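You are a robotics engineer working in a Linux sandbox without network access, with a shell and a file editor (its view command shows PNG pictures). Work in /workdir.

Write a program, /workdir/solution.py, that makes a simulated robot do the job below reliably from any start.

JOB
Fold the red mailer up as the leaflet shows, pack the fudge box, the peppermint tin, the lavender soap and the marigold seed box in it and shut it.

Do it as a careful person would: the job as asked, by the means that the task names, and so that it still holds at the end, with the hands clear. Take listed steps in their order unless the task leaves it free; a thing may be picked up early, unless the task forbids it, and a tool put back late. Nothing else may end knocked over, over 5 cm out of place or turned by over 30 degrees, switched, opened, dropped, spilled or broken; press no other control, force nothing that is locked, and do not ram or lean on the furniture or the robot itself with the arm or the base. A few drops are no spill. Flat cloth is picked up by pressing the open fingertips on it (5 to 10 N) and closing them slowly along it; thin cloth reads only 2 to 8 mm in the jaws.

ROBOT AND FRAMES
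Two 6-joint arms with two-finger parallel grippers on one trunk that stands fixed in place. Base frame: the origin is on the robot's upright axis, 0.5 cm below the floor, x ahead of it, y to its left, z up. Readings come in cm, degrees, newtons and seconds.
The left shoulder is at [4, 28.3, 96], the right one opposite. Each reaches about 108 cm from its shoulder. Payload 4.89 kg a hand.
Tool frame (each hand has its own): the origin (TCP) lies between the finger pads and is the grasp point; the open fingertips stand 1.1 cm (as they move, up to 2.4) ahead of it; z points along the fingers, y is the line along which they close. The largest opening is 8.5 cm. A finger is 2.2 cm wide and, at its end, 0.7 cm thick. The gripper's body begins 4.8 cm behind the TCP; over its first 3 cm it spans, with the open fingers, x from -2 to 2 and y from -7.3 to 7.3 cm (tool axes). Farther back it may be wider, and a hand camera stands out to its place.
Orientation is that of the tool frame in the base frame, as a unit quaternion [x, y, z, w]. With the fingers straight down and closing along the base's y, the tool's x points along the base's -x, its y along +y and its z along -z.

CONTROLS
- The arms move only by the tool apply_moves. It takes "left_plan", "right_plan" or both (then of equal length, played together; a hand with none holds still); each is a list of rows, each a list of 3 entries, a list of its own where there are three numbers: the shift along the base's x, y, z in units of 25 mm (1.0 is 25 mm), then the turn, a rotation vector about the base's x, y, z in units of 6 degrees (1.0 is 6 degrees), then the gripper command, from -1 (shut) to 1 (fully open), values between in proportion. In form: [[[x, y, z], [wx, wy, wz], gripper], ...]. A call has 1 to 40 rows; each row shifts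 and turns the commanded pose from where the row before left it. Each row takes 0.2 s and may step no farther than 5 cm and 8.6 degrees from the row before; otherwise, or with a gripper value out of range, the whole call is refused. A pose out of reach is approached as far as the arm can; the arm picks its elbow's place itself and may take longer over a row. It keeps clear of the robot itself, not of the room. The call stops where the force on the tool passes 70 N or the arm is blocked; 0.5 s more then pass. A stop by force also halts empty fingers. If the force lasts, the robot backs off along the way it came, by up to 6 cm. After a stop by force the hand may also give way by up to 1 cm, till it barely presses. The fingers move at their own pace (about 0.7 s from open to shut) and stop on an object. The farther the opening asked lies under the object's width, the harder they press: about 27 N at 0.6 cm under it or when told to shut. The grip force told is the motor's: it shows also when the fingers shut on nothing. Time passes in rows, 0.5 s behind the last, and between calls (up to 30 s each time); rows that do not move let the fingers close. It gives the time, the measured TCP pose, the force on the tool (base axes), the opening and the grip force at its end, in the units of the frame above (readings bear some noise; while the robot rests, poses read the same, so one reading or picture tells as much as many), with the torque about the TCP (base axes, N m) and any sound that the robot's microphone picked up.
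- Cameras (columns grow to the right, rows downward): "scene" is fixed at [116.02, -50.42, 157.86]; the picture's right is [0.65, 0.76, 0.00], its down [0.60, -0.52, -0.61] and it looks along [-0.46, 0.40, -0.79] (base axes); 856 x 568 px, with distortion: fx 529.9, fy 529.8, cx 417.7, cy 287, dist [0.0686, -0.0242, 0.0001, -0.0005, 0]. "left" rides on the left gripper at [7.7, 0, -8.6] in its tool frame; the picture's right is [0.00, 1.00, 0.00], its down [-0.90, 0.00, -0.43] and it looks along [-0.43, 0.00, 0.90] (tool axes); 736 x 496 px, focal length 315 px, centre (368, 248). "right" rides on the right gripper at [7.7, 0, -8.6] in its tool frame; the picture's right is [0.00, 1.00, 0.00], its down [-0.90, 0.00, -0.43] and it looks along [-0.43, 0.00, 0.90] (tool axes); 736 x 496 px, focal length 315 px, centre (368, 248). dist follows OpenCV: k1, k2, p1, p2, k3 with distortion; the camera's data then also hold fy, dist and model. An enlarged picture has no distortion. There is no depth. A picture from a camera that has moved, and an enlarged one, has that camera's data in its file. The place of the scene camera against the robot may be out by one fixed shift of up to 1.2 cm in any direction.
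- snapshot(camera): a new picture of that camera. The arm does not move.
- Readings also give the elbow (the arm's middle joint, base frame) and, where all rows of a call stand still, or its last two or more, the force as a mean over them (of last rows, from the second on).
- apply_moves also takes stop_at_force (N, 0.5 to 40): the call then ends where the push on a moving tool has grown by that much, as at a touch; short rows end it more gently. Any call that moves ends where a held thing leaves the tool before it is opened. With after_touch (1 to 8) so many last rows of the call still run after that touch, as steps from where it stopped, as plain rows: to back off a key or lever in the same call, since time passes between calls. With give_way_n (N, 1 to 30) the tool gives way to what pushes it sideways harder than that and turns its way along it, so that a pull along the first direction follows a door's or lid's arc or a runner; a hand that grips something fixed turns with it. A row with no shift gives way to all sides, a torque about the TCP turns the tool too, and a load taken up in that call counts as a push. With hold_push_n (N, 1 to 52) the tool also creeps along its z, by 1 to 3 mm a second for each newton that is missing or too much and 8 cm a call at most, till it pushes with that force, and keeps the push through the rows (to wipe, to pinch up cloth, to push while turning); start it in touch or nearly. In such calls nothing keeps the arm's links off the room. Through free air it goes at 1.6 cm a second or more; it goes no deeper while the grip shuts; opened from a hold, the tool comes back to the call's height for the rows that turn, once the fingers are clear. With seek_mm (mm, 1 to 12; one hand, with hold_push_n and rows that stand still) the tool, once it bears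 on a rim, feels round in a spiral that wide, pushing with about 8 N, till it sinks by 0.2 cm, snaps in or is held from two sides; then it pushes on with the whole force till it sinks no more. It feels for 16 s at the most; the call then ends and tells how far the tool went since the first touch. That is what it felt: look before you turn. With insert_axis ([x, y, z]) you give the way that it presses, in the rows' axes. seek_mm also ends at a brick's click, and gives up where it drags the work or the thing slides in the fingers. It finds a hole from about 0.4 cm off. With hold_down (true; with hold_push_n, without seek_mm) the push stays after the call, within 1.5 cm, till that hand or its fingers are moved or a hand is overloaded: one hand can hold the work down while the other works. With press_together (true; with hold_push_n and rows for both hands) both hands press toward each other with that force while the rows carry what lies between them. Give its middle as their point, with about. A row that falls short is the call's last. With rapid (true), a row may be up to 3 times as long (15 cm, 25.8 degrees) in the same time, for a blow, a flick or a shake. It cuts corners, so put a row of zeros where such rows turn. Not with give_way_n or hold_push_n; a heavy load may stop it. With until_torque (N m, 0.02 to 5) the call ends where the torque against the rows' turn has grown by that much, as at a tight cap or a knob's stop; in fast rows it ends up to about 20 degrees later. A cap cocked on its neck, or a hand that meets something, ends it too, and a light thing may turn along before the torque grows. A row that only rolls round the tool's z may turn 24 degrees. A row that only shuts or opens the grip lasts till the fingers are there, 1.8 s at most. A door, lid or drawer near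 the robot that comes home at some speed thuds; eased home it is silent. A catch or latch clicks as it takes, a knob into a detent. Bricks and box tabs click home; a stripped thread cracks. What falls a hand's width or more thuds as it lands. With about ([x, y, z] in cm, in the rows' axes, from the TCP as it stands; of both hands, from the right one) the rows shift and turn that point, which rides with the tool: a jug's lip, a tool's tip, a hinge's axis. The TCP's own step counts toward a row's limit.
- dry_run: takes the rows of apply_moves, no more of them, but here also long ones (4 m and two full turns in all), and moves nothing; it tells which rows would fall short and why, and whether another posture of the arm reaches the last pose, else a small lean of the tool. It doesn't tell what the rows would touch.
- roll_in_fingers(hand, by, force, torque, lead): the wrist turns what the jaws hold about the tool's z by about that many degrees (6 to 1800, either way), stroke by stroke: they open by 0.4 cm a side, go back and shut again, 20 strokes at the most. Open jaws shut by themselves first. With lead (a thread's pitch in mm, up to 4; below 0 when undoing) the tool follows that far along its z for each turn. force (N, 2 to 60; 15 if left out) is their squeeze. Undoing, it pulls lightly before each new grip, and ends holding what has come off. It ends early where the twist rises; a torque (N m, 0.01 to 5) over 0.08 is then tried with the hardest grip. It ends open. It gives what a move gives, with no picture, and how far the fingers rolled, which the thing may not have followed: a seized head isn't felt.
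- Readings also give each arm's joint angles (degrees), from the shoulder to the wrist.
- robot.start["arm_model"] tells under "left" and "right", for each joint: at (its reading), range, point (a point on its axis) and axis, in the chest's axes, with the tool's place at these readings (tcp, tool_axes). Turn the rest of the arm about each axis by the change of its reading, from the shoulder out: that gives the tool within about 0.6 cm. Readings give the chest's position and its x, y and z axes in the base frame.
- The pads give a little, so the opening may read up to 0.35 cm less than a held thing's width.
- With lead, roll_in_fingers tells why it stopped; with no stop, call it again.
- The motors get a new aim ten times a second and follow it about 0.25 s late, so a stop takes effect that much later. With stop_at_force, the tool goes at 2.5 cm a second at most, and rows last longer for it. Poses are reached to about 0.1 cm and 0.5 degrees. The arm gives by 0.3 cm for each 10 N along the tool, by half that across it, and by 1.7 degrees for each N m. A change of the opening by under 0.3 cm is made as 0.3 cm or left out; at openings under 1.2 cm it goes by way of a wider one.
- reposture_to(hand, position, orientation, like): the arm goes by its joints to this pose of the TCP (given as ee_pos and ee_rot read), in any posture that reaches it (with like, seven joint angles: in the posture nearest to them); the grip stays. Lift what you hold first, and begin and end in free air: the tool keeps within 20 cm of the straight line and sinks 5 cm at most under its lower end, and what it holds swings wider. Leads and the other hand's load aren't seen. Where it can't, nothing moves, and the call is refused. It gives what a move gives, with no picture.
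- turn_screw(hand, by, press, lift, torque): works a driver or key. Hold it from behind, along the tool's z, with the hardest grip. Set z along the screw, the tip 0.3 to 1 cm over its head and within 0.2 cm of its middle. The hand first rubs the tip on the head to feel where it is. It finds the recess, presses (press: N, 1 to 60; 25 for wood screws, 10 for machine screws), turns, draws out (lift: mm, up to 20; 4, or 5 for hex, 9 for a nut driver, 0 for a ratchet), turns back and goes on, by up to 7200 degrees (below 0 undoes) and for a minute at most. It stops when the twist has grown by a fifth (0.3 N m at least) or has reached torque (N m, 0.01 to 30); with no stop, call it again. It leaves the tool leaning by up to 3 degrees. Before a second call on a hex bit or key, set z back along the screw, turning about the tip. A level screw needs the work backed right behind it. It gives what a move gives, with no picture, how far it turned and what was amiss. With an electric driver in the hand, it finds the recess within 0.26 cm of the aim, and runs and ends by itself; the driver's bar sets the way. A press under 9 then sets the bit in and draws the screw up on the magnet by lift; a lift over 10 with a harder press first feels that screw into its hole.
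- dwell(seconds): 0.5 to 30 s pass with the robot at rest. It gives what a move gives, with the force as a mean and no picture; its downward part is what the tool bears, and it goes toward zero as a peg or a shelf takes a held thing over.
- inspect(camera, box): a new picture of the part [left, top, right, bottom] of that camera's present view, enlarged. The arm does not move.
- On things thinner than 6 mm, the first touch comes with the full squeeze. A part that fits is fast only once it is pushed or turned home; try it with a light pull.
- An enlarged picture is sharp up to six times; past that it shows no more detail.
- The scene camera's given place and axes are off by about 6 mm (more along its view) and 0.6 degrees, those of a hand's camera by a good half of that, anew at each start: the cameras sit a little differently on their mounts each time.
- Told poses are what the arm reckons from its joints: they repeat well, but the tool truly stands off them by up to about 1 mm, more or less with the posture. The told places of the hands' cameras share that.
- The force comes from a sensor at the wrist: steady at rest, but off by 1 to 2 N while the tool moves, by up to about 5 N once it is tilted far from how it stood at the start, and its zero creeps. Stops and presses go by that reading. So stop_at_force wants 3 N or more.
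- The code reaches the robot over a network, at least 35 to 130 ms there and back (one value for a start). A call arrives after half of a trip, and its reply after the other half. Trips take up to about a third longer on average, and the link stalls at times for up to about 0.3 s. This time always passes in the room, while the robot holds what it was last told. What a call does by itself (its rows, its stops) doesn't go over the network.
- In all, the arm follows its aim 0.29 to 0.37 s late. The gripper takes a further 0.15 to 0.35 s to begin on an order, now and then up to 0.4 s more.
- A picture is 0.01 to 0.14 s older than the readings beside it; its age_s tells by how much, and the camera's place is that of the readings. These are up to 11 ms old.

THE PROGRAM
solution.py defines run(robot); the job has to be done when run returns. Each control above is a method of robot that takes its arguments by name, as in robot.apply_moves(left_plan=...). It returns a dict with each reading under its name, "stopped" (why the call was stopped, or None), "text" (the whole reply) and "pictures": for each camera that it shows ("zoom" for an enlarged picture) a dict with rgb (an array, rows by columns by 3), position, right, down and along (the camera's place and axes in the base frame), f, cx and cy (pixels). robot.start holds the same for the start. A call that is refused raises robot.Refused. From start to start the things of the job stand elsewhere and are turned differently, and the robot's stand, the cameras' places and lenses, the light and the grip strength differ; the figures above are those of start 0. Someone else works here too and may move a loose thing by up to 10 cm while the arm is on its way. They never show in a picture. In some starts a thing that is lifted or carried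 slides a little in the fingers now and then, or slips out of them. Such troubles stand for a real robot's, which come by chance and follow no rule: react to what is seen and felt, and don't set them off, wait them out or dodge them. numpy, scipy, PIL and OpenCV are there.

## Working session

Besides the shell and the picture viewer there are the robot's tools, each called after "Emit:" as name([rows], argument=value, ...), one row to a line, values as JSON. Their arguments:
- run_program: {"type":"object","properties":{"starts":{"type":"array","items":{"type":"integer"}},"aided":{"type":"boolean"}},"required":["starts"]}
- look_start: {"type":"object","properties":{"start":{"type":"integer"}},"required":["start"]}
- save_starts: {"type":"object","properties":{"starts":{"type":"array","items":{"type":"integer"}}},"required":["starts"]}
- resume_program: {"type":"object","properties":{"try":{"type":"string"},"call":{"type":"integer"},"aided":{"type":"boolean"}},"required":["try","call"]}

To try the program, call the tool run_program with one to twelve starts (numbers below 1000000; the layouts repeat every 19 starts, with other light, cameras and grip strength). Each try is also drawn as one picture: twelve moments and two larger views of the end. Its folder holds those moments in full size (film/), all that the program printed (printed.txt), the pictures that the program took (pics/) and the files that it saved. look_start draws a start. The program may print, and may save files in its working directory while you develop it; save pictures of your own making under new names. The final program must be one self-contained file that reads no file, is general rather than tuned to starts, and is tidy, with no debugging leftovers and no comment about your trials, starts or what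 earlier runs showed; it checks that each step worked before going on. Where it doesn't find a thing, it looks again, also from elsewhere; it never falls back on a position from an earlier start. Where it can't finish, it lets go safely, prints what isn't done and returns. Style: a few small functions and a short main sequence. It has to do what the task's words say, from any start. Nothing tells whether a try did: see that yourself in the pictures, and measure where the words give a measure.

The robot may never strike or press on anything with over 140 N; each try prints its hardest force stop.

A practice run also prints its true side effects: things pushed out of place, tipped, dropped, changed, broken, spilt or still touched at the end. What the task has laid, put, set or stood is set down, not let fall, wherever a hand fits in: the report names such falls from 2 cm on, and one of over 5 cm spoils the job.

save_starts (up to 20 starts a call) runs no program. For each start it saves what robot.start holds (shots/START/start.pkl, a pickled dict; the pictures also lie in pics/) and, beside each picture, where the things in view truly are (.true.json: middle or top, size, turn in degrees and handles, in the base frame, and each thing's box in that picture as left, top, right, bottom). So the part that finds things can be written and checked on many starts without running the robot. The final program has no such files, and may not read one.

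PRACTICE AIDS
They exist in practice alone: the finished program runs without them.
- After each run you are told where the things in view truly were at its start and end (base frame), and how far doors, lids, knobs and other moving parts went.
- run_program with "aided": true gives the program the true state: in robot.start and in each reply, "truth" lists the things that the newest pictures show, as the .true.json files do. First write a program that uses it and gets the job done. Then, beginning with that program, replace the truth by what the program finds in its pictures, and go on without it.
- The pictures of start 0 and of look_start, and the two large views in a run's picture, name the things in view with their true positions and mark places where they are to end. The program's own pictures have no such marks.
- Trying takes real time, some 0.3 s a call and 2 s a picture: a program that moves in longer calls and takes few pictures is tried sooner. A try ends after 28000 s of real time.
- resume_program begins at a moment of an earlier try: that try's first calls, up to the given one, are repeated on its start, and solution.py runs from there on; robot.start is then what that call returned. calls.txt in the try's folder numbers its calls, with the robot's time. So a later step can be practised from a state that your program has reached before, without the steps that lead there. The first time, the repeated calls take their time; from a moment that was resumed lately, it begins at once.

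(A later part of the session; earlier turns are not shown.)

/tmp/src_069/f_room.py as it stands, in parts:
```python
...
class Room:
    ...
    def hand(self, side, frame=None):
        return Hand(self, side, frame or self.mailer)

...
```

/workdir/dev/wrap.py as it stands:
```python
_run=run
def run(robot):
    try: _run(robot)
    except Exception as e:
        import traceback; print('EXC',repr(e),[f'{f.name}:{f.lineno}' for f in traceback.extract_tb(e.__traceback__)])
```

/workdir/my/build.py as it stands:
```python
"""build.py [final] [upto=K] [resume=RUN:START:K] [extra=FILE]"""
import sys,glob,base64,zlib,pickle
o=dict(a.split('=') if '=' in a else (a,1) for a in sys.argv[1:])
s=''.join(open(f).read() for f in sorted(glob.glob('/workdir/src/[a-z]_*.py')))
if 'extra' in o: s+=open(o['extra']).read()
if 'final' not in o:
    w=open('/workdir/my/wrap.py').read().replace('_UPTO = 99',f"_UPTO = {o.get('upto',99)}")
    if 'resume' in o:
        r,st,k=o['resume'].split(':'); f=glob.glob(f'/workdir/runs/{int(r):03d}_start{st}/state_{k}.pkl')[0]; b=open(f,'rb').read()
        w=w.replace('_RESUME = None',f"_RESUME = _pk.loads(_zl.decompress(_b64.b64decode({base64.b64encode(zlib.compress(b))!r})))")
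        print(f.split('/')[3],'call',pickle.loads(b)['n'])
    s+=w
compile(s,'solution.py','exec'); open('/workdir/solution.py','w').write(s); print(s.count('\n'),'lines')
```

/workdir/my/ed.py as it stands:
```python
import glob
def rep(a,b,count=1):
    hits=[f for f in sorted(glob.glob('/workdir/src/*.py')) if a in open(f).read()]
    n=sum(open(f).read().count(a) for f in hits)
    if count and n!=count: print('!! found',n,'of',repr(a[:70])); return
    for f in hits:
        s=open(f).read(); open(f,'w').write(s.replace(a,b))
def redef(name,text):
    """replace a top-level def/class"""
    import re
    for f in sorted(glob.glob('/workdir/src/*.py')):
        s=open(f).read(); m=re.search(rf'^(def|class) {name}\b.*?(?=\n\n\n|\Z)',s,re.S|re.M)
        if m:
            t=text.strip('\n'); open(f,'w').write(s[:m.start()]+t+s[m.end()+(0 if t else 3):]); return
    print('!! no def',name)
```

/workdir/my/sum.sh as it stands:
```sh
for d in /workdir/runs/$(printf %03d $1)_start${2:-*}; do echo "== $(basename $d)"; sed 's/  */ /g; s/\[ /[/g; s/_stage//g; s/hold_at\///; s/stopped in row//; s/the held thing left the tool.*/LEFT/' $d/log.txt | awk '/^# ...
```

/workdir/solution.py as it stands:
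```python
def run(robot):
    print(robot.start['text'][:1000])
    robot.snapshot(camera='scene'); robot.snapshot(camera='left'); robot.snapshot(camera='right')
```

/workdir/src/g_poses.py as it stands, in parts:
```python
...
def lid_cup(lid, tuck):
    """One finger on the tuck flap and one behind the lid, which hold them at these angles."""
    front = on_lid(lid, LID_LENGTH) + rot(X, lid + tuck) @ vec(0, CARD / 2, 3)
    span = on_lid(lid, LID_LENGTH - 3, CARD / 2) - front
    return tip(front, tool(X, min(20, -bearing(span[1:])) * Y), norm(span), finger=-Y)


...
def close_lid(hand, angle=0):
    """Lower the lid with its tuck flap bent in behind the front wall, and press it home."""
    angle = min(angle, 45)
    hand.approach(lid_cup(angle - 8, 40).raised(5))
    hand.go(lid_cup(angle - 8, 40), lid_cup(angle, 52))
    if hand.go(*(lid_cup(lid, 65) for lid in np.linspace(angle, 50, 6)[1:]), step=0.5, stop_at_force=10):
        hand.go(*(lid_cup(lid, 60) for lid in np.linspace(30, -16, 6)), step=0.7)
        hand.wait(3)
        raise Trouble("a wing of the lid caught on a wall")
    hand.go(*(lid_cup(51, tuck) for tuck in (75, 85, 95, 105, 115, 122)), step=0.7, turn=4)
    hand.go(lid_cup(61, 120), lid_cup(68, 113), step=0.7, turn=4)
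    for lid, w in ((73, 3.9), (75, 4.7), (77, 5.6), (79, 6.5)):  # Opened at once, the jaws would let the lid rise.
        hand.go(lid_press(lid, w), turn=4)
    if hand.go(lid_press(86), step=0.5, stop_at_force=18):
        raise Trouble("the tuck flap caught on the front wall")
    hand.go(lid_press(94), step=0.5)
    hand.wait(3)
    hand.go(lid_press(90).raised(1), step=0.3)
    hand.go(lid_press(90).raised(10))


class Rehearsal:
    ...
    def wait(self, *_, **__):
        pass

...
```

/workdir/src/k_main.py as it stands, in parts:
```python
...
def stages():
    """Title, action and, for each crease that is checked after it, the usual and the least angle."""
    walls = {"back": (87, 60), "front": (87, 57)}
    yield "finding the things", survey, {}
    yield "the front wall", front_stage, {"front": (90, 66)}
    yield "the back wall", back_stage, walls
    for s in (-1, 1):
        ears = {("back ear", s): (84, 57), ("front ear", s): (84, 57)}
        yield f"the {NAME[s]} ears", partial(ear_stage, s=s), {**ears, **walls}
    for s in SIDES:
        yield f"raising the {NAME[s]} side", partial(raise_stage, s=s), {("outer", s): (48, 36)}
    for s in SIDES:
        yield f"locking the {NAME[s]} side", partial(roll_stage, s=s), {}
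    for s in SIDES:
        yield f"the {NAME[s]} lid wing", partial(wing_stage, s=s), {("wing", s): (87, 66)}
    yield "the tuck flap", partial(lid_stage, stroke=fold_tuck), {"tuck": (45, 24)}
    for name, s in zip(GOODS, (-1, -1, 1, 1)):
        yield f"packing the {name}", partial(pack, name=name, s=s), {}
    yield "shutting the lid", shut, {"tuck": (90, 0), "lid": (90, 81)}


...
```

View /workdir/my/a.png

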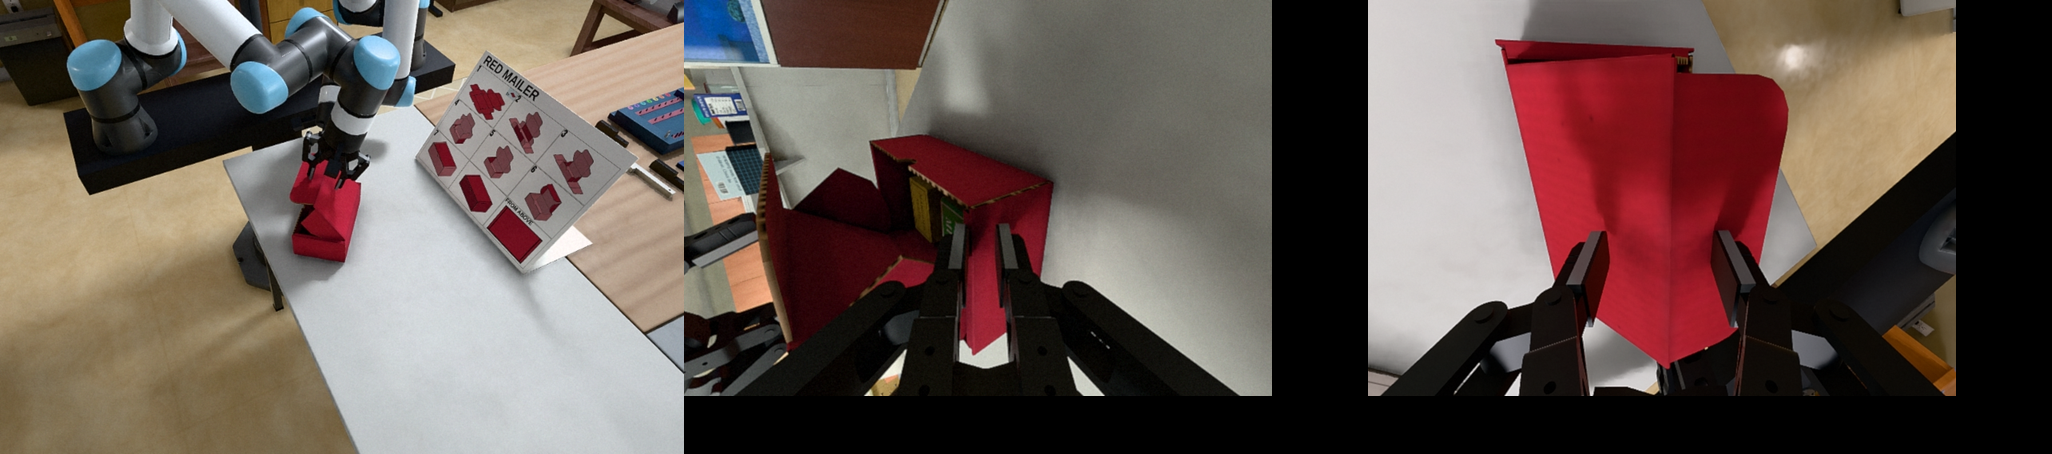

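```bash
cd /workdir && cat > /tmp/e.py <<'E'
import sys; sys.path.insert(0,'/workdir/my')
from ed import *
rep('''stop_at_force=10):
        hand.go(*(lid_cup(lid, 60) for lid in np.linspace(30, -16, 6)), step=0.7)
        hand.wait(3)
''','''stop_at_force=16):
''')
rep('{("wing", s): (87, 66)}','{("wing", s): (90, 69)}')
E
python3 /tmp/e.py && python3 my/build.py && rm -rf runs/0[0-4]*/pics; df -h /workdir | tail -1
```

```text
1959 lines
/dev/vda        252G  5.2G   76G   7% /
```

Emit:
run_program(starts=[116,118,120,122,124,127,128,129,130,131,132,134], aided=true)

```text
start 116: the program ran to its end; ended at 1460 s after 773 calls; force stops 0; side effects: none; picture: runs/078_start116/film.png
truly, at the start (base frame, cm): red mailer middle [69.4, -14.2, 74.6], turned -43.0 degrees; fudge box middle [42.9, 11.1, 75.5], turned 129.0 degrees; red mailer inside top [69.7, -14.0, 74.8], turned -43.0 degrees; peppermint tin middle [68.3, 14.9, 75.3], turned -149.0 degrees; lavender soap middle [91.8, -31.9, 75.4], turned -92.0 degrees; marigold seed box middle [103.8, -39.2, 75.4], turned 35.0 degrees; red mailer left inner wall middle [55.2, -1.0, 74.6], turned to 0.0 degrees (shut 90.0, open 0.0); red mailer left wall top middle [57.7, -3.3, 74.6], turned to 0.0 degrees (shut 90.0, open 0.0); red mailer left back ear middle [66.9, -0.1, 74.6], turned to 0.0 degrees (shut 90.0, open 0.0); red mailer left outer wall middle [60.3, -5.7, 74.6], turned to -0.0 degrees (shut 90.0, open 0.0); red mailer left lid wing middle [73.7, 5.7, 74.6], turned to 0.0 degrees (shut 90.0, open 0.0); red mailer front wall middle [63.4, -20.6, 74.6], turned to 0.0 degrees (shut 90.0, open 0.0); red mailer right front ear middle [71.9, -28.4, 74.6], turned to -0.0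 degrees (shut 90.0, open 0.0); red mailer left front ear middle [55.1, -12.7, 74.6], turned to -0.0 degrees (shut 90.0, open 0.0); red mailer back wall middle [75.4, -7.8, 74.6], turned to -0.0 degrees (shut 90.0, open 0.0); red mailer right outer wall middle [78.5, -22.8, 74.6], turned to -0.0 degrees (shut 90.0, open 0.0)
truly, at the end (base frame, cm): 
truly, parts that move: red mailer left inner wall turns from 90 (shut) to 0 (open) degrees: 0 at the start, -0.1 to 110.6 on the way, 88 at the end; red mailer left wall top turns from 90 (shut) to 0 (open) degrees: 0 at the start, -0.1 to 98.3 on the way, 91.4 at the end; red mailer left back ear turns from 90 (shut) to 0 (open) degrees: 0 at the start, -58.5 to 143.3 on the way, 89.5 at the end; red mailer left outer wall turns from 90 (shut) to 0 (open) degrees: -0 at the start, -0 to 90.4 on the way, 89.6 at the end; red mailer left lid wing turns from 90 (shut) to 0 (open) degrees: 0 at the start, 0 to 161.2 on the way, 92.6 at the end; red mailer front wall turns from 90 (shut) to 0 (open) degrees: 0 at the start, 0 to 156 on the way, 89.3 at the end; red mailer right front ear turns from 90 (shut) to 0 (open) degrees: -0 at the start, -61.6 to 158.4 on the way, 89.5 at the end; red mailer left front ear turns from 90 (shut) to 0 (open) degrees: -0 at the start, -61.6 to 161.4 on the way, 89.5 at the end

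start 118: the program ran to its end; ended at 1417 s after 752 calls; force stops 0; side effects: none; picture: runs/078_start118/film.png
truly, at the start (base frame, cm): red mailer middle [66.6, -9.6, 74.7], turned -13.0 degrees; fudge box middle [34.7, -2.3, 75.6], turned 23.0 degrees; red mailer inside top [66.7, -9.2, 74.9], turned -13.0 degrees; peppermint tin middle [50.5, 12.4, 75.4], turned -73.0 degrees; lavender soap middle [94.9, 3.5, 75.6], turned -106.0 degrees; marigold seed box middle [96.2, -8.4, 75.5], turned -112.0 degrees; red mailer left front ear middle [53.5, -15.5, 74.7], turned to -0.0 degrees (shut 90.0, open 0.0); red mailer front wall middle [64.7, -18.1, 74.7], turned to 0.0 degrees (shut 90.0, open 0.0); red mailer left outer wall middle [54.4, -6.8, 74.7], turned to -0.0 degrees (shut 90.0, open 0.0); red mailer left wall top middle [51.0, -6.0, 74.7], turned to 0.0 degrees (shut 90.0, open 0.0); red mailer left inner wall middle [47.7, -5.3, 74.7], turned to 0.0 degrees (shut 90.0, open 0.0); red mailer left back ear middle [57.3, 1.4, 74.7], turned to 0.0 degrees (shut 90.0, open 0.0); mailer leaflet middle [74.1, 35.8, 87.8], turned -6.0 degrees; red mailer left lid wing middle [60.2, 9.8, 74.7], turned to 0.0 degrees (shut 90.0, open 0.0); red mailer right front ear middle [75.9, -20.6, 74.7], turned to -0.0 degrees (shut 90.0, open 0.0); red mailer back wall middle [68.6, -1.0, 74.7], turned to -0.0 degrees (shut 90.0, open 0.0)
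truly, at the end (base frame, cm): mailer leaflet middle [74.1, 35.8, 87.8], turned -6.0 degrees
truly, parts that move: red mailer left front ear turns from 90 (shut) to 0 (open) degrees: -0 at the start, -58.1 to 159.8 on the way, 89.5 at the end; red mailer front wall turns from 90 (shut) to 0 (open) degrees: 0 at the start, 0 to 154.9 on the way, 89.4 at the end; red mailer left outer wall turns from 90 (shut) to 0 (open) degrees: -0 at the start, -0 to 90.4 on the way, 89.6 at the end; red mailer left wall top turns from 90 (shut) to 0 (open) degrees: 0 at the start, 0 to 98.2 on the way, 92.7 at the end; red mailer left inner wall turns from 90 (shut) to 0 (open) degrees: 0 at the start, 0 to 109.6 on the way, 86.7 at the end; red mailer left back ear turns from 90 (shut) to 0 (open) degrees: 0 at the start, -52.1 to 147.2 on the way, 89.5 at the end; red mailer left lid wing turns from 90 (shut) to 0 (open) degrees: 0 at the start, 0 to 161.2 on the way, 92.5 at the end; red mailer right front ear turns from 90 (shut) to 0 (open) degrees: -0 at the start, -58.1 to 161.1 on the way, 89.5 at the end

start 120: the program ran to its end; ended at 1573 s after 848 calls; force stops 0; side effects: none; picture: runs/078_start120/film.png
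truly, at the start (base frame, cm): red mailer middle [70.0, -5.0, 75.1], turned -19.0 degrees; fudge box middle [45.5, 1.7, 75.9], turned 76.0 degrees; red mailer inside top [70.1, -4.7, 75.2], turned -19.0 degrees; peppermint tin middle [39.9, -15.2, 75.8], turned -154.0 degrees; lavender soap middle [97.3, -1.6, 76.0], turned -21.0 degrees; marigold seed box middle [94.3, 13.2, 75.9], turned 13.0 degrees; mailer leaflet middle [72.7, 34.2, 88.2], turned 4.0 degrees; red mailer left lid wing middle [65.6, 14.9, 75.1], turned to 0.0 degrees (shut 90.0, open 0.0); red mailer left back ear middle [61.9, 6.8, 75.1], turned to 0.0 degrees (shut 90.0, open 0.0); red mailer lid middle [75.6, 11.5, 75.1], turned to -0.0 degrees (shut 90.0, open 0.0); red mailer left front ear middle [56.3, -9.6, 75.1], turned to -0.0 degrees (shut 90.0, open 0.0); red mailer front wall middle [67.2, -13.4, 75.1], turned to 0.0 degrees (shut 90.0, open 0.0); red mailer tuck flap middle [78.2, 19.3, 75.1], turned to -0.0 degrees (shut 90.0, open 0.0); red mailer back wall middle [72.8, 3.3, 75.1], turned to -0.0 degrees (shut 90.0, open 0.0); red mailer left wall top middle [54.8, 0.1, 75.1], turned to 0.0 degrees (shut 90.0, open 0.0); red mailer left outer wall middle [58.1, -1.1, 75.1], turned to -0.0 degrees (shut 90.0, open 0.0)
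truly, at the end (base frame, cm): red mailer middle [56.1, -4.2, 75.1], turned -51.0 degrees; mailer leaflet middle [72.7, 34.2, 88.2], turned 4.0 degrees; note d piano key middle [53.5, 64.7, 75.7], turned -84.0 degrees
truly, parts that move: red mailer left lid wing turns from 90 (shut) to 0 (open) degrees: 0 at the start, 0 to 165 on the way, 93.1 at the end; red mailer left back ear turns from 90 (shut) to 0 (open) degrees: 0 at the start, -28 to 145.3 on the way, 89.5 at the end; red mailer lid turns from 90 (shut) to 0 (open) degrees: -0 at the start, -1.6 to 91.4 on the way, 91.4 at the end; red mailer left front ear turns from 90 (shut) to 0 (open) degrees: -0 at the start, -52.5 to 156.9 on the way, 89.5 at the end; red mailer front wall turns from 90 (shut) to 0 (open) degrees: 0 at the start, 0 to 153.3 on the way, 89.4 at the end; red mailer tuck flap turns from 90 (shut) to 0 (open) degrees: -0 at the start, -0 to 114 on the way, 88.1 at the end; red mailer back wall turns from 90 (shut) to 0 (open) degrees: -0 at the start, -0 to 148.3 on the way, 91 at the end; red mailer left wall top turns from 90 (shut) to 0 (open) degrees: 0 at the start, 0 to 98.2 on the way, 92.8 at the end

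start 122: the program ran to its end; ended at 1441 s after 789 calls; force stops 0; side effects: none; picture: runs/078_start122/film.png
truly, at the start (base frame, cm): red mailer middle [68.8, -9.1, 75.1], turned 20.0 degrees; fudge box middle [26.8, -10.3, 76.0], turned 65.0 degrees; red mailer inside top [68.6, -8.7, 75.3], turned 20.0 degrees; peppermint tin middle [35.1, 2.4, 75.9], turned -82.0 degrees; lavender soap middle [97.8, -12.0, 76.0], turned 101.0 degrees; marigold seed box middle [90.7, -20.8, 75.8], turned 28.0 degrees; mailer leaflet middle [64.0, 32.9, 88.2], turned -1.0 degrees; red mailer tuck flap middle [59.8, 15.0, 75.1], turned to -0.0 degrees (shut 90.0, open 0.0); red mailer left front ear middle [61.1, -21.2, 75.1], turned to -0.0 degrees (shut 90.0, open 0.0); red mailer lid middle [62.7, 7.3, 75.1], turned to -0.0 degrees (shut 90.0, open 0.0); red mailer right lid wing middle [72.5, 11.0, 75.1], turned to 0.0 degrees (shut 90.0, open 0.0); red mailer left wall top middle [53.8, -14.7, 75.1], turned to 0.0 degrees (shut 90.0, open 0.0); red mailer left inner wall middle [50.6, -15.9, 75.1], turned to 0.0 degrees (shut 90.0, open 0.0); red mailer left outer wall middle [57.1, -13.5, 75.1], turned to -0.0 degrees (shut 90.0, open 0.0); red mailer front wall middle [71.9, -17.3, 75.1], turned to 0.0 degrees (shut 90.0, open 0.0); red mailer left lid wing middle [52.8, 3.6, 75.1], turned to 0.0 degrees (shut 90.0, open 0.0)
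truly, at the end (base frame, cm): red mailer middle [55.6, 0.1, 75.1], turned -29.0 degrees; fudge box middle [53.0, 2.1, 76.3], turned -120.0 degrees; peppermint tin middle [53.0, 2.1, 78.3], turned 60.0 degrees; lavender soap middle [58.5, -1.2, 76.3], turned -120.0 degrees; marigold seed box middle [58.5, -1.0, 78.2], turned 61.0 degrees; mailer leaflet middle [64.0, 32.9, 88.2], turned -1.0 degrees; brass thumb nut middle [70.1, 56.5, 75.7], turned 178.0 degrees
truly, parts that move: red mailer tuck flap turns from 90 (shut) to 0 (open) degrees: -0 at the start, -0 to 92.2 on the way, 48.3 at the end; red mailer left front ear turns from 90 (shut) to 0 (open) degrees: -0 at the start, -51.7 to 159.4 on the way, 89.5 at the end; red mailer lid turns from 90 (shut) to 0 (open) degrees: -0 at the start, -1 to 87.2 on the way, 54.2 at the end; red mailer right lid wing turns from 90 (shut) to 0 (open) degrees: 0 at the start, 0 to 162.2 on the way, 92.9 at the end; red mailer left wall top turns from 90 (shut) to 0 (open) degrees: 0 at the start, 0 to 98.2 on the way, 91.4 at the end; red mailer left inner wall turns from 90 (shut) to 0 (open) degrees: 0 at the start, 0 to 110.3 on the way, 87.9 at the end; red mailer left outer wall turns from 90 (shut) to 0 (open) degrees: -0 at the start, -0 to 90.4 on the way, 89.6 at the end; red mailer front wall turns from 90 (shut) to 0 (open) degrees: 0 at the start, 0 to 153.1 on the way, 90.6 at the end
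Stopped because a fold did not stay. Not done: shutting the lid.

start 124: the program ran to its end; ended at 1427 s after 747 calls; force stops 0; side effects: none; picture: runs/078_start124/film.png
truly, at the start (base frame, cm): red mailer middle [72.3, 3.9, 74.3], turned 18.0 degrees; fudge box middle [39.7, -0.9, 75.2], turned -174.0 degrees; red mailer inside top [72.1, 4.3, 74.5], turned 18.0 degrees; peppermint tin middle [48.1, -7.7, 75.1], turned 82.0 degrees; lavender soap middle [89.6, -4.6, 75.2], turned -150.0 degrees; marigold seed box middle [101.7, 13.1, 75.1], turned 48.0 degrees; red mailer left lid wing middle [56.8, 17.2, 74.3], turned to 0.0 degrees (shut 90.0, open 0.0); red mailer tuck flap middle [64.2, 28.3, 74.3], turned to -0.0 degrees (shut 90.0, open 0.0); red mailer lid middle [66.8, 20.5, 74.3], turned to -0.0 degrees (shut 90.0, open 0.0); mailer leaflet middle [65.6, 44.1, 87.5], turned 2.0 degrees; red mailer back wall middle [69.5, 12.3, 74.3], turned to -0.0 degrees (shut 90.0, open 0.0); red mailer left back ear middle [58.6, 8.5, 74.3], turned to 0.0 degrees (shut 90.0, open 0.0); red mailer left front ear middle [64.1, -7.9, 74.3], turned to -0.0 degrees (shut 90.0, open 0.0); red mailer right lid wing middle [76.8, 23.8, 74.3], turned to 0.0 degrees (shut 90.0, open 0.0); red mailer front wall middle [75.0, -4.4, 74.3], turned to 0.0 degrees (shut 90.0, open 0.0); red mailer right back ear middle [80.5, 15.8, 74.3], turned to 0.0 degrees (shut 90.0, open 0.0)
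truly, at the end (base frame, cm): mailer leaflet middle [65.6, 44.1, 87.5], turned 2.0 degrees
truly, parts that move: red mailer left lid wing turns from 90 (shut) to 0 (open) degrees: 0 at the start, 0 to 161.3 on the way, 92.5 at the end; red mailer tuck flap turns from 90 (shut) to 0 (open) degrees: -0 at the start, -0 to 116.4 on the way, 88.4 at the end; red mailer lid turns from 90 (shut) to 0 (open) degrees: -0 at the start, -9.2 to 91.2 on the way, 91.2 at the end; red mailer back wall turns from 90 (shut) to 0 (open) degrees: -0 at the start, -0 to 155.3 on the way, 91.1 at the end; red mailer left back ear turns from 90 (shut) to 0 (open) degrees: 0 at the start, -55.5 to 145.7 on the way, 89.5 at the end; red mailer left front ear turns from 90 (shut) to 0 (open) degrees: -0 at the start, -61.9 to 161.1 on the way, 89.5 at the end; red mailer right lid wing turns from 90 (shut) to 0 (open) degrees: 0 at the start, 0 to 163.8 on the way, 92.9 at the end; red mailer front wall turns from 90 (shut) to 0 (open) degrees: 0 at the start, 0 to 156 on the way, 89.3 at the end

start 127: the program ran to its end; ended at 1373 s after 757 calls; force stops 0; side effects: none; picture: runs/078_start127/film.png
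truly, at the start (base frame, cm): red mailer middle [62.1, 5.6, 73.7], turned -171.0 degrees; fudge box middle [31.7, -17.3, 74.6], turned 98.0 degrees; red mailer inside top [62.2, 5.2, 73.9], turned -171.0 degrees; peppermint tin middle [41.3, -7.0, 74.4], turned -176.0 degrees; lavender soap middle [87.1, -11.5, 74.5], turned 130.0 degrees; marigold seed box middle [97.3, 0.1, 74.5], turned 81.0 degrees; mailer leaflet middle [71.5, 31.5, 86.9], turned -1.0 degrees; red mailer front wall middle [60.8, 14.3, 73.7], turned to 0.0 degrees (shut 90.0, open 0.0); red mailer left front ear middle [72.1, 16.0, 73.7], turned to -0.0 degrees (shut 90.0, open 0.0); red mailer right front ear middle [49.4, 12.4, 73.7], turned to -0.0 degrees (shut 90.0, open 0.0); red mailer left outer wall middle [74.5, 7.6, 73.7], turned to -0.0 degrees (shut 90.0, open 0.0); red mailer tuck flap middle [66.2, -19.8, 73.7], turned to -0.0 degrees (shut 90.0, open 0.0); red mailer right lid wing middle [54.5, -13.3, 73.7], turned to 0.0 degrees (shut 90.0, open 0.0); red mailer left wall top middle [77.9, 8.1, 73.7], turned to 0.0 degrees (shut 90.0, open 0.0); red mailer right outer wall middle [49.8, 3.6, 73.7], turned to -0.0 degrees (shut 90.0, open 0.0); red mailer lid middle [64.9, -11.6, 73.7], turned to -0.0 degrees (shut 90.0, open 0.0)
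truly, at the end (base frame, cm): mailer leaflet middle [71.5, 31.5, 86.9], turned -1.0 degrees; note d piano key middle [54.7, 64.5, 74.4], turned -86.0 degrees
truly, parts that move: red mailer front wall turns from 90 (shut) to 0 (open) degrees: 0 at the start, 0 to 156.5 on the way, 89.3 at the end; red mailer left front ear turns from 90 (shut) to 0 (open) degrees: -0 at the start, -63.3 to 159.9 on the way, 89.5 at the end; red mailer right front ear turns from 90 (shut) to 0 (open) degrees: -0 at the start, -63.3 to 159.8 on the way, 89.5 at the end; red mailer left outer wall turns from 90 (shut) to 0 (open) degrees: -0 at the start, -0 to 90.4 on the way, 89.6 at the end; red mailer tuck flap turns from 90 (shut) to 0 (open) degrees: -0 at the start, -0 to 117.3 on the way, 88.2 at the end; red mailer right lid wing turns from 90 (shut) to 0 (open) degrees: 0 at the start, 0 to 162.1 on the way, 92.5 at the end; red mailer left wall top turns from 90 (shut) to 0 (open) degrees: 0 at the start, 0 to 96.2 on the way, 93.1 at the end; red mailer right outer wall turns from 90 (shut) to 0 (open) degrees: -0 at the start, -0.4 to 90.4 on the way, 89.6 at the end

start 128: the program ran to its end; ended at 1378 s after 779 calls; force stops 0; side effects: none; picture: runs/078_start128/film.png
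truly, at the start (base frame, cm): red mailer middle [58.1, -49.9, 75.0], turned -31.0 degrees; fudge box middle [46.5, -18.3, 75.9], turned 9.0 degrees; red mailer inside top [58.3, -49.6, 75.1], turned -31.0 degrees; peppermint tin middle [57.1, -20.5, 75.7], turned 172.0 degrees; lavender soap middle [93.9, -58.4, 75.9], turned -160.0 degrees; marigold seed box middle [77.4, -76.0, 75.7], turned -101.0 degrees; red mailer left front ear middle [43.8, -51.5, 75.0], turned to -0.0 degrees (shut 90.0, open 0.0); red mailer front wall middle [53.7, -57.5, 75.0], turned to 0.0 degrees (shut 90.0, open 0.0); red mailer left outer wall middle [47.4, -43.6, 75.0], turned to -0.0 degrees (shut 90.0, open 0.0); red mailer left wall top middle [44.4, -41.8, 75.0], turned to 0.0 degrees (shut 90.0, open 0.0); red mailer left inner wall middle [41.4, -40.0, 75.0], turned to 0.0 degrees (shut 90.0, open 0.0); red mailer left back ear middle [52.7, -36.6, 75.0], turned to 0.0 degrees (shut 90.0, open 0.0); red mailer right front ear middle [63.6, -63.2, 75.0], turned to -0.0 degrees (shut 90.0, open 0.0); red mailer back wall middle [62.6, -42.3, 75.0], turned to -0.0 degrees (shut 90.0, open 0.0); mailer leaflet middle [87.7, -15.6, 88.1], turned -43.0 degrees; red mailer right outer wall middle [68.9, -56.3, 75.0], turned to -0.0 degrees (shut 90.0, open 0.0)
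truly, at the end (base frame, cm): red mailer right wall top middle [57.2, -18.3, 81.3], turned to 92.0 degrees (shut 90.0, open 0.0); red mailer right outer wall middle [57.2, -18.6, 78.2], turned to 89.6 degrees (shut 90.0, open 0.0); red mailer right lid wing middle [57.2, -17.3, 78.7], turned to 92.8 degrees (shut 90.0, open 0.0); red mailer right inner wall middle [57.1, -17.9, 78.2], turned to 87.4 degrees (shut 90.0, open 0.0)
truly, parts that move: red mailer left front ear turns from 90 (shut) to 0 (open) degrees: -0 at the start, -60.5 to 158.3 on the way, 89.5 at the end; red mailer front wall turns from 90 (shut) to 0 (open) degrees: 0 at the start, 0 to 155.6 on the way, 89.3 at the end; red mailer left outer wall turns from 90 (shut) to 0 (open) degrees: -0 at the start, -0 to 90.4 on the way, 89.6 at the end; red mailer left wall top turns from 90 (shut) to 0 (open) degrees: 0 at the start, -0.1 to 98.3 on the way, 92 at the end; red mailer left inner wall turns from 90 (shut) to 0 (open) degrees: 0 at the start, -0.2 to 110.1 on the way, 87.3 at the end; red mailer left back ear turns from 90 (shut) to 0 (open) degrees: 0 at the start, -46.1 to 148.1 on the way, 89.5 at the end; red mailer right front ear turns from 90 (shut) to 0 (open) degrees: -0 at the start, -60.5 to 160.1 on the way, 89.5 at the end; red mailer back wall turns from 90 (shut) to 0 (open) degrees: -0 at the start, -0.1 to 152.5 on the way, 91.1 at the end

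start 129: the program ran to its end; ended at 1381 s after 757 calls; force stops 0; side effects: none; picture: runs/078_start129/film.png
truly, at the start (base frame, cm): red mailer middle [67.7, -5.6, 73.7], turned -9.0 degrees; fudge box middle [41.2, -14.4, 74.5], turned 69.0 degrees; red mailer inside top [67.8, -5.2, 73.8], turned -9.0 degrees; peppermint tin middle [40.9, 14.2, 74.4], turned 110.0 degrees; lavender soap middle [102.8, 0.6, 74.5], turned -70.0 degrees; marigold seed box middle [95.5, 11.9, 74.4], turned 49.0 degrees; mailer leaflet middle [68.4, 38.2, 86.8], turned 4.0 degrees; red mailer tuck flap middle [71.6, 19.8, 73.7], turned to -0.0 degrees (shut 90.0, open 0.0); red mailer right front ear middle [77.7, -15.9, 73.7], turned to -0.0 degrees (shut 90.0, open 0.0); red mailer front wall middle [66.4, -14.2, 73.7], turned to 0.0 degrees (shut 90.0, open 0.0); red mailer lid middle [70.3, 11.7, 73.7], turned to -0.0 degrees (shut 90.0, open 0.0); red mailer left lid wing middle [59.9, 13.3, 73.7], turned to 0.0 degrees (shut 90.0, open 0.0); red mailer left front ear middle [55.0, -12.4, 73.7], turned to -0.0 degrees (shut 90.0, open 0.0); red mailer right lid wing middle [80.7, 10.1, 73.7], turned to 0.0 degrees (shut 90.0, open 0.0); red mailer right outer wall middle [80.1, -7.5, 73.7], turned to -0.0 degrees (shut 90.0, open 0.0); red mailer back wall middle [69.0, 3.1, 73.7], turned to -0.0 degrees (shut 90.0, open 0.0)
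truly, at the end (base frame, cm): mailer leaflet middle [68.4, 38.2, 86.8], turned 4.0 degrees
truly, parts that move: red mailer tuck flap turns from 90 (shut) to 0 (open) degrees: -0 at the start, -0 to 117.5 on the way, 88.3 at the end; red mailer right front ear turns from 90 (shut) to 0 (open) degrees: -0 at the start, -59.7 to 161.7 on the way, 89.5 at the end; red mailer front wall turns from 90 (shut) to 0 (open) degrees: 0 at the start, 0 to 155.4 on the way, 89.4 at the end; red mailer lid turns from 90 (shut) to 0 (open) degrees: -0 at the start, -10.7 to 91.2 on the way, 91.2 at the end; red mailer left lid wing turns from 90 (shut) to 0 (open) degrees: 0 at the start, 0 to 163.4 on the way, 93.8 at the end; red mailer left front ear turns from 90 (shut) to 0 (open) degrees: -0 at the start, -59.7 to 159.7 on the way, 89.5 at the end; red mailer right lid wing turns from 90 (shut) to 0 (open) degrees: 0 at the start, 0 to 162 on the way, 92.7 at the end; red mailer right outer wall turns from 90 (shut) to 0 (open) degrees: -0 at the start, -0.4 to 90.3 on the way, 89.6 at the end

start 130: the program ran to its end; ended at 1352 s after 731 calls; force stops 0; side effects: none; picture: runs/078_start130/film.png
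truly, at the start (base frame, cm): red mailer middle [65.3, -7.9, 74.0], turned 2.0 degrees; fudge box middle [36.1, -20.1, 74.8], turned -16.0 degrees; red mailer inside top [65.3, -7.5, 74.1], turned 2.0 degrees; peppermint tin middle [43.9, 4.2, 74.7], turned 127.0 degrees; lavender soap middle [105.0, -12.7, 74.8], turned -98.0 degrees; marigold seed box middle [93.5, -3.9, 74.8], turned -144.0 degrees; red mailer left lid wing middle [54.0, 9.2, 74.0], turned to 0.0 degrees (shut 90.0, open 0.0); red mailer lid middle [64.6, 9.6, 74.0], turned to -0.0 degrees (shut 90.0, open 0.0); red mailer front wall middle [65.7, -16.6, 74.0], turned to 0.0 degrees (shut 90.0, open 0.0); mailer leaflet middle [69.8, 32.5, 87.1], turned -2.0 degrees; red mailer tuck flap middle [64.2, 17.8, 74.0], turned to -0.0 degrees (shut 90.0, open 0.0); red mailer right front ear middle [77.1, -16.0, 74.0], turned to -0.0 degrees (shut 90.0, open 0.0); red mailer back wall middle [64.9, 0.9, 74.0], turned to -0.0 degrees (shut 90.0, open 0.0); red mailer left back ear middle [53.4, 0.3, 74.0], turned to 0.0 degrees (shut 90.0, open 0.0); red mailer left front ear middle [54.2, -17.0, 74.0], turned to -0.0 degrees (shut 90.0, open 0.0); red mailer right lid wing middle [75.1, 10.0, 74.0], turned to 0.0 degrees (shut 90.0, open 0.0)
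truly, at the end (base frame, cm): mailer leaflet middle [69.8, 32.5, 87.1], turned -2.0 degrees; brass thumb nut middle [68.9, 56.6, 74.6], turned -180.0 degrees
truly, parts that move: red mailer left lid wing turns from 90 (shut) to 0 (open) degrees: 0 at the start, 0 to 161.9 on the way, 92.8 at the end; red mailer lid turns from 90 (shut) to 0 (open) degrees: -0 at the start, -4.1 to 91.4 on the way, 91.3 at the end; red mailer front wall turns from 90 (shut) to 0 (open) degrees: 0 at the start, 0 to 154.9 on the way, 89.3 at the end; red mailer tuck flap turns from 90 (shut) to 0 (open) degrees: -0 at the start, -0 to 116.8 on the way, 88.2 at the end; red mailer right front ear turns from 90 (shut) to 0 (open) degrees: -0 at the start, -58.3 to 159.3 on the way, 89.5 at the end; red mailer back wall turns from 90 (shut) to 0 (open) degrees: -0 at the start, -0 to 155 on the way, 91 at the end; red mailer left back ear turns from 90 (shut) to 0 (open) degrees: 0 at the start, -55 to 147.8 on the way, 89.5 at the end; red mailer left front ear turns from 90 (shut) to 0 (open) degrees: -0 at the start, -58.3 to 158.9 on the way, 89.5 at the end

start 131: the program ran to its end; ended at 1569 s after 840 calls; force stops 0; side effects: none; picture: runs/078_start131/film.png
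truly, at the start (base frame, cm): red mailer middle [54.5, 0.7, 73.8], turned -109.0 degrees; fudge box middle [34.1, -12.2, 74.6], turned 161.0 degrees; red mailer inside top [54.8, 0.6, 74.0], turned -109.0 degrees; peppermint tin middle [37.5, 14.6, 74.5], turned 40.0 degrees; lavender soap middle [94.4, 14.3, 74.7], turned -48.0 degrees; marigold seed box middle [105.2, -10.5, 74.5], turned 95.0 degrees; red mailer left front ear middle [50.0, 14.4, 73.8], turned to -0.0 degrees (shut 90.0, open 0.0); red mailer left wall top middle [59.7, 15.8, 73.8], turned to 0.0 degrees (shut 90.0, open 0.0); red mailer left inner wall middle [60.8, 19.0, 73.8], turned to 0.0 degrees (shut 90.0, open 0.0); red mailer left outer wall middle [58.6, 12.5, 73.8], turned to -0.0 degrees (shut 90.0, open 0.0); mailer leaflet middle [72.0, 36.1, 86.9], turned -4.0 degrees; red mailer front wall middle [46.2, 3.6, 73.8], turned to 0.0 degrees (shut 90.0, open 0.0); red mailer left back ear middle [66.4, 8.7, 73.8], turned to 0.0 degrees (shut 90.0, open 0.0); red mailer right lid wing middle [67.5, -15.0, 73.8], turned to 0.0 degrees (shut 90.0, open 0.0); red mailer right back ear middle [58.9, -13.0, 73.8], turned to 0.0 degrees (shut 90.0, open 0.0); red mailer back wall middle [62.8, -2.2, 73.8], turned to -0.0 degrees (shut 90.0, open 0.0)
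truly, at the end (base frame, cm): red mailer middle [57.5, -1.8, 73.8], turned -40.0 degrees; fudge box middle [55.4, 0.6, 74.9], turned 50.0 degrees; peppermint tin middle [55.2, 0.8, 76.6], turned -131.0 degrees; marigold seed box middle [60.3, -3.5, 76.9], turned -129.0 degrees; mailer leaflet middle [72.0, 36.1, 86.9], turned -4.0 degrees
truly, parts that move: red mailer left front ear turns from 90 (shut) to 0 (open) degrees: -0 at the start, -63.5 to 159.3 on the way, 89.5 at the end; red mailer left wall top turns from 90 (shut) to 0 (open) degrees: 0 at the start, 0 to 98.2 on the way, 93.9 at the end; red mailer left inner wall turns from 90 (shut) to 0 (open) degrees: 0 at the start, 0 to 110.4 on the way, 85.3 at the end; red mailer left outer wall turns from 90 (shut) to 0 (open) degrees: -0 at the start, -0 to 90.4 on the way, 89.6 at the end; red mailer front wall turns from 90 (shut) to 0 (open) degrees: 0 at the start, 0 to 156.5 on the way, 90.6 at the end; red mailer left back ear turns from 90 (shut) to 0 (open) degrees: 0 at the start, -47.3 to 147.6 on the way, 89.5 at the end; red mailer right lid wing turns from 90 (shut) to 0 (open) degrees: 0 at the start, 0 to 161.7 on the way, 92.7 at the end; red mailer right back ear turns from 90 (shut) to 0 (open) degrees: 0 at the start, -47.3 to 146.3 on the way, 89.5 at the end
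Stopped because a fold did not stay. Not done: shutting the lid.

start 132: the program ran to its end; ended at 1334 s after 731 calls; force stops 0; side effects: none; picture: runs/078_start132/film.png
truly, at the start (base frame, cm): red mailer middle [61.7, -35.9, 74.0], turned -56.0 degrees; fudge box middle [35.1, -15.0, 74.8], turned 168.0 degrees; red mailer inside top [62.1, -35.6, 74.1], turned -56.0 degrees; peppermint tin middle [44.7, 0.7, 74.8], turned 1.0 degrees; lavender soap middle [92.7, -58.3, 74.8], turned 131.0 degrees; marigold seed box middle [90.3, -36.5, 74.7], turned -142.0 degrees; red mailer front wall middle [54.5, -40.8, 74.0], turned to 0.0 degrees (shut 90.0, open 0.0); red mailer right front ear middle [61.1, -50.2, 74.0], turned to -0.0 degrees (shut 90.0, open 0.0); red mailer left front ear middle [48.1, -31.3, 74.0], turned to -0.0 degrees (shut 90.0, open 0.0); red mailer right outer wall middle [68.8, -46.2, 74.0], turned to -0.0 degrees (shut 90.0, open 0.0); red mailer right wall top middle [70.7, -49.1, 74.0], turned to 0.0 degrees (shut 90.0, open 0.0); red mailer left inner wall middle [50.8, -19.8, 74.0], turned to 0.0 degrees (shut 90.0, open 0.0); red mailer right inner wall middle [72.7, -51.9, 74.0], turned to 0.0 degrees (shut 90.0, open 0.0); red mailer left lid wing middle [70.2, -17.3, 74.0], turned to 0.0 degrees (shut 90.0, open 0.0); red mailer left back ear middle [62.4, -21.5, 74.0], turned to 0.0 degrees (shut 90.0, open 0.0); red mailer left wall top middle [52.7, -22.7, 74.0], turned to 0.0 degrees (shut 90.0, open 0.0)
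truly, at the end (base frame, cm): 
truly, parts that move: red mailer front wall turns from 90 (shut) to 0 (open) degrees: 0 at the start, 0 to 156.5 on the way, 89.4 at the end; red mailer right front ear turns from 90 (shut) to 0 (open) degrees: -0 at the start, -63.3 to 159.6 on the way, 89.5 at the end; red mailer left front ear turns from 90 (shut) to 0 (open) degrees: -0 at the start, -63.3 to 160.1 on the way, 89.7 at the end; red mailer right outer wall turns from 90 (shut) to 0 (open) degrees: -0 at the start, -0 to 90.4 on the way, 89.6 at the end; red mailer right wall top turns from 90 (shut) to 0 (open) degrees: 0 at the start, 0 to 94.3 on the way, 91.7 at the end; red mailer left inner wall turns from 90 (shut) to 0 (open) degrees: 0 at the start, -0.2 to 109.2 on the way, 86.5 at the end; red mailer right inner wall turns from 90 (shut) to 0 (open) degrees: 0 at the start, 0 to 109.4 on the way, 87.7 at the end; red mailer left lid wing turns from 90 (shut) to 0 (open) degrees: 0 at the start, 0 to 161.4 on the way, 93.9 at the end

start 134: the program ran to its end; ended at 1379 s after 752 calls; force stops 0; side effects: none; picture: runs/078_start134/film.png
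truly, at the start (base frame, cm): red mailer middle [72.5, -5.5, 73.9], turned -10.0 degrees; fudge box middle [33.3, 6.1, 74.8], turned 86.0 degrees; red mailer inside top [72.6, -5.1, 74.0], turned -10.0 degrees; peppermint tin middle [44.1, -11.5, 74.7], turned 99.0 degrees; lavender soap middle [96.2, 7.0, 74.8], turned 144.0 degrees; marigold seed box middle [103.5, -3.5, 74.7], turned 76.0 degrees; red mailer left front ear middle [59.6, -12.0, 73.9], turned to -0.0 degrees (shut 90.0, open 0.0); red mailer front wall middle [70.9, -14.1, 73.9], turned to 0.0 degrees (shut 90.0, open 0.0); red mailer left outer wall middle [60.2, -3.3, 73.9], turned to -0.0 degrees (shut 90.0, open 0.0); red mailer left wall top middle [56.7, -2.6, 73.9], turned to 0.0 degrees (shut 90.0, open 0.0); red mailer left inner wall middle [53.4, -2.0, 73.9], turned to 0.0 degrees (shut 90.0, open 0.0); mailer leaflet middle [74.1, 36.5, 87.0], turned -6.0 degrees; red mailer right front ear middle [82.3, -16.0, 73.9], turned to -0.0 degrees (shut 90.0, open 0.0); red mailer left lid wing middle [65.2, 13.6, 73.9], turned to 0.0 degrees (shut 90.0, open 0.0); red mailer left back ear middle [62.7, 5.1, 73.9], turned to 0.0 degrees (shut 90.0, open 0.0); red mailer back wall middle [74.0, 3.2, 73.9], turned to -0.0 degrees (shut 90.0, open 0.0)
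truly, at the end (base frame, cm): mailer leaflet middle [74.1, 36.5, 87.0], turned -6.0 degrees
truly, parts that move: red mailer left front ear turns from 90 (shut) to 0 (open) degrees: -0 at the start, -56.6 to 157.8 on the way, 89.5 at the end; red mailer front wall turns from 90 (shut) to 0 (open) degrees: 0 at the start, 0 to 154.5 on the way, 89.3 at the end; red mailer left outer wall turns from 90 (shut) to 0 (open) degrees: -0 at the start, -0 to 90.4 on the way, 89.6 at the end; red mailer left wall top turns from 90 (shut) to 0 (open) degrees: 0 at the start, -0.1 to 98.2 on the way, 93.4 at the end; red mailer left inner wall turns from 90 (shut) to 0 (open) degrees: 0 at the start, -0.1 to 110.1 on the way, 85.9 at the end; red mailer right front ear turns from 90 (shut) to 0 (open) degrees: -0 at the start, -56.6 to 160.6 on the way, 89.5 at the end; red mailer left lid wing turns from 90 (shut) to 0 (open) degrees: 0 at the start, 0 to 162.2 on the way, 92.9 at the end; red mailer left back ear turns from 90 (shut) to 0 (open) degrees: 0 at the start, -66.3 to 152.2 on the way, 89.5 at the end
```

```bash
cd /workdir; sh my/sum.sh 78 | grep -vE 'LEFT|MOVED [0-9]* shut' | head -60; ls runs | tail -15
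```

```text
== 078_start116
#16 END 773 t=1460 bw=91 fw=89 lbe=90 lfe=90 liw=88 llw=93 low=90 lwt=91 l=91 rbe=90 rfe=90 riw=87 rlw=93 row=90 rwt=93 tf=88
== 078_start118
#16 END 752 t=1416 bw=91 fw=89 lbe=90 lfe=90 liw=87 llw=92 low=90 lwt=93 l=92 rbe=90 rfe=90 riw=87 rlw=94 row=90 rwt=92 tf=88
== 078_start120
#16 END 848 t=1572 bw=91 fw=89 lbe=90 lfe=90 liw=87 llw=93 low=90 lwt=93 l=91 rbe=90 rfe=90 riw=88 rlw=92 row=90 rwt=92 tf=88
== 078_start122
#16 shutting the lid call 684 t=1265
#16 shutting the lid call 720 t=1324
#16  MOVED 753 measure/look/see lavender soap [0.5 1.5 0. ]
#16 shutting the lid call 756 t=1381
#16 PRINT Stopped because a fold did not stay. 
#16 END 789 t=1441 bw=91 fw=91 lbe=90 lfe=90 liw=88 llw=92 low=90 lwt=91 l=54 rbe=90 rfe=90 riw=87 rlw=93 row=90 rwt=92 tf=48
== 078_start124
#16 END 747 t=1427 bw=91 fw=89 lbe=90 lfe=90 liw=88 llw=92 low=90 lwt=91 l=91 rbe=90 rfe=90 riw=87 rlw=93 row=90 rwt=92 tf=88
== 078_start127
#14  548 pack/travel heard: thud
#16 END 757 t=1373 bw=91 fw=89 lbe=90 lfe=90 liw=86 llw=92 low=90 lwt=93 l=91 rbe=90 rfe=90 riw=88 rlw=92 row=90 rwt=91 tf=88
== 078_start128
#16 END 779 t=1378 bw=91 fw=89 lbe=90 lfe=90 liw=87 llw=92 low=90 lwt=92 l=91 rbe=90 rfe=90 riw=87 rlw=93 row=90 rwt=92 tf=88
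== 078_start129
#16 END 757 t=1381 bw=91 fw=89 lbe=90 lfe=90 liw=86 llw=94 low=90 lwt=93 l=91 rbe=90 rfe=90 riw=88 rlw=93 row=90 rwt=92 tf=88
== 078_start130
#16 END 731 t=1352 bw=91 fw=89 lbe=90 lfe=90 liw=86 llw=93 low=90 lwt=93 l=91 rbe=90 rfe=90 riw=88 rlw=93 row=90 rwt=92 tf=88
== 078_start131
#16  MOVED 730 measure/look/see fudge box [0.2 1.5 0. ]
#16 shutting the lid call 733 t=1381
#16 shutting the lid call 770 t=1445
#16 shutting the lid call 806 t=1506
#16 PRINT Stopped because a fold did not stay. 
#16 END 840 t=1568 bw=91 fw=91 lbe=90 lfe=90 liw=85 llw=96 low=90 lwt=94 l=54 rbe=90 rfe=90 riw=88 rlw=93 row=90 rwt=92 tf=45
== 078_start132
#16 END 731 t=1334 bw=91 fw=89 lbe=90 lfe=90 liw=86 llw=94 low=90 lwt=93 l=91 rbe=90 rfe=90 riw=88 rlw=93 row=90 rwt=92 tf=88
== 078_start134
#16 END 752 t=1379 bw=91 fw=89 lbe=90 lfe=90 liw=86 llw=93 low=90 lwt=93 l=91 rbe=90 rfe=90 riw=88 rlw=92 row=90 rwt=92 tf=88
075_start103
076_start114
077_start103
078_start116
078_start118
078_start120
078_start122
078_start124
078_start127
078_start128
078_start129
078_start130
078_start131
078_start132
078_start134
```

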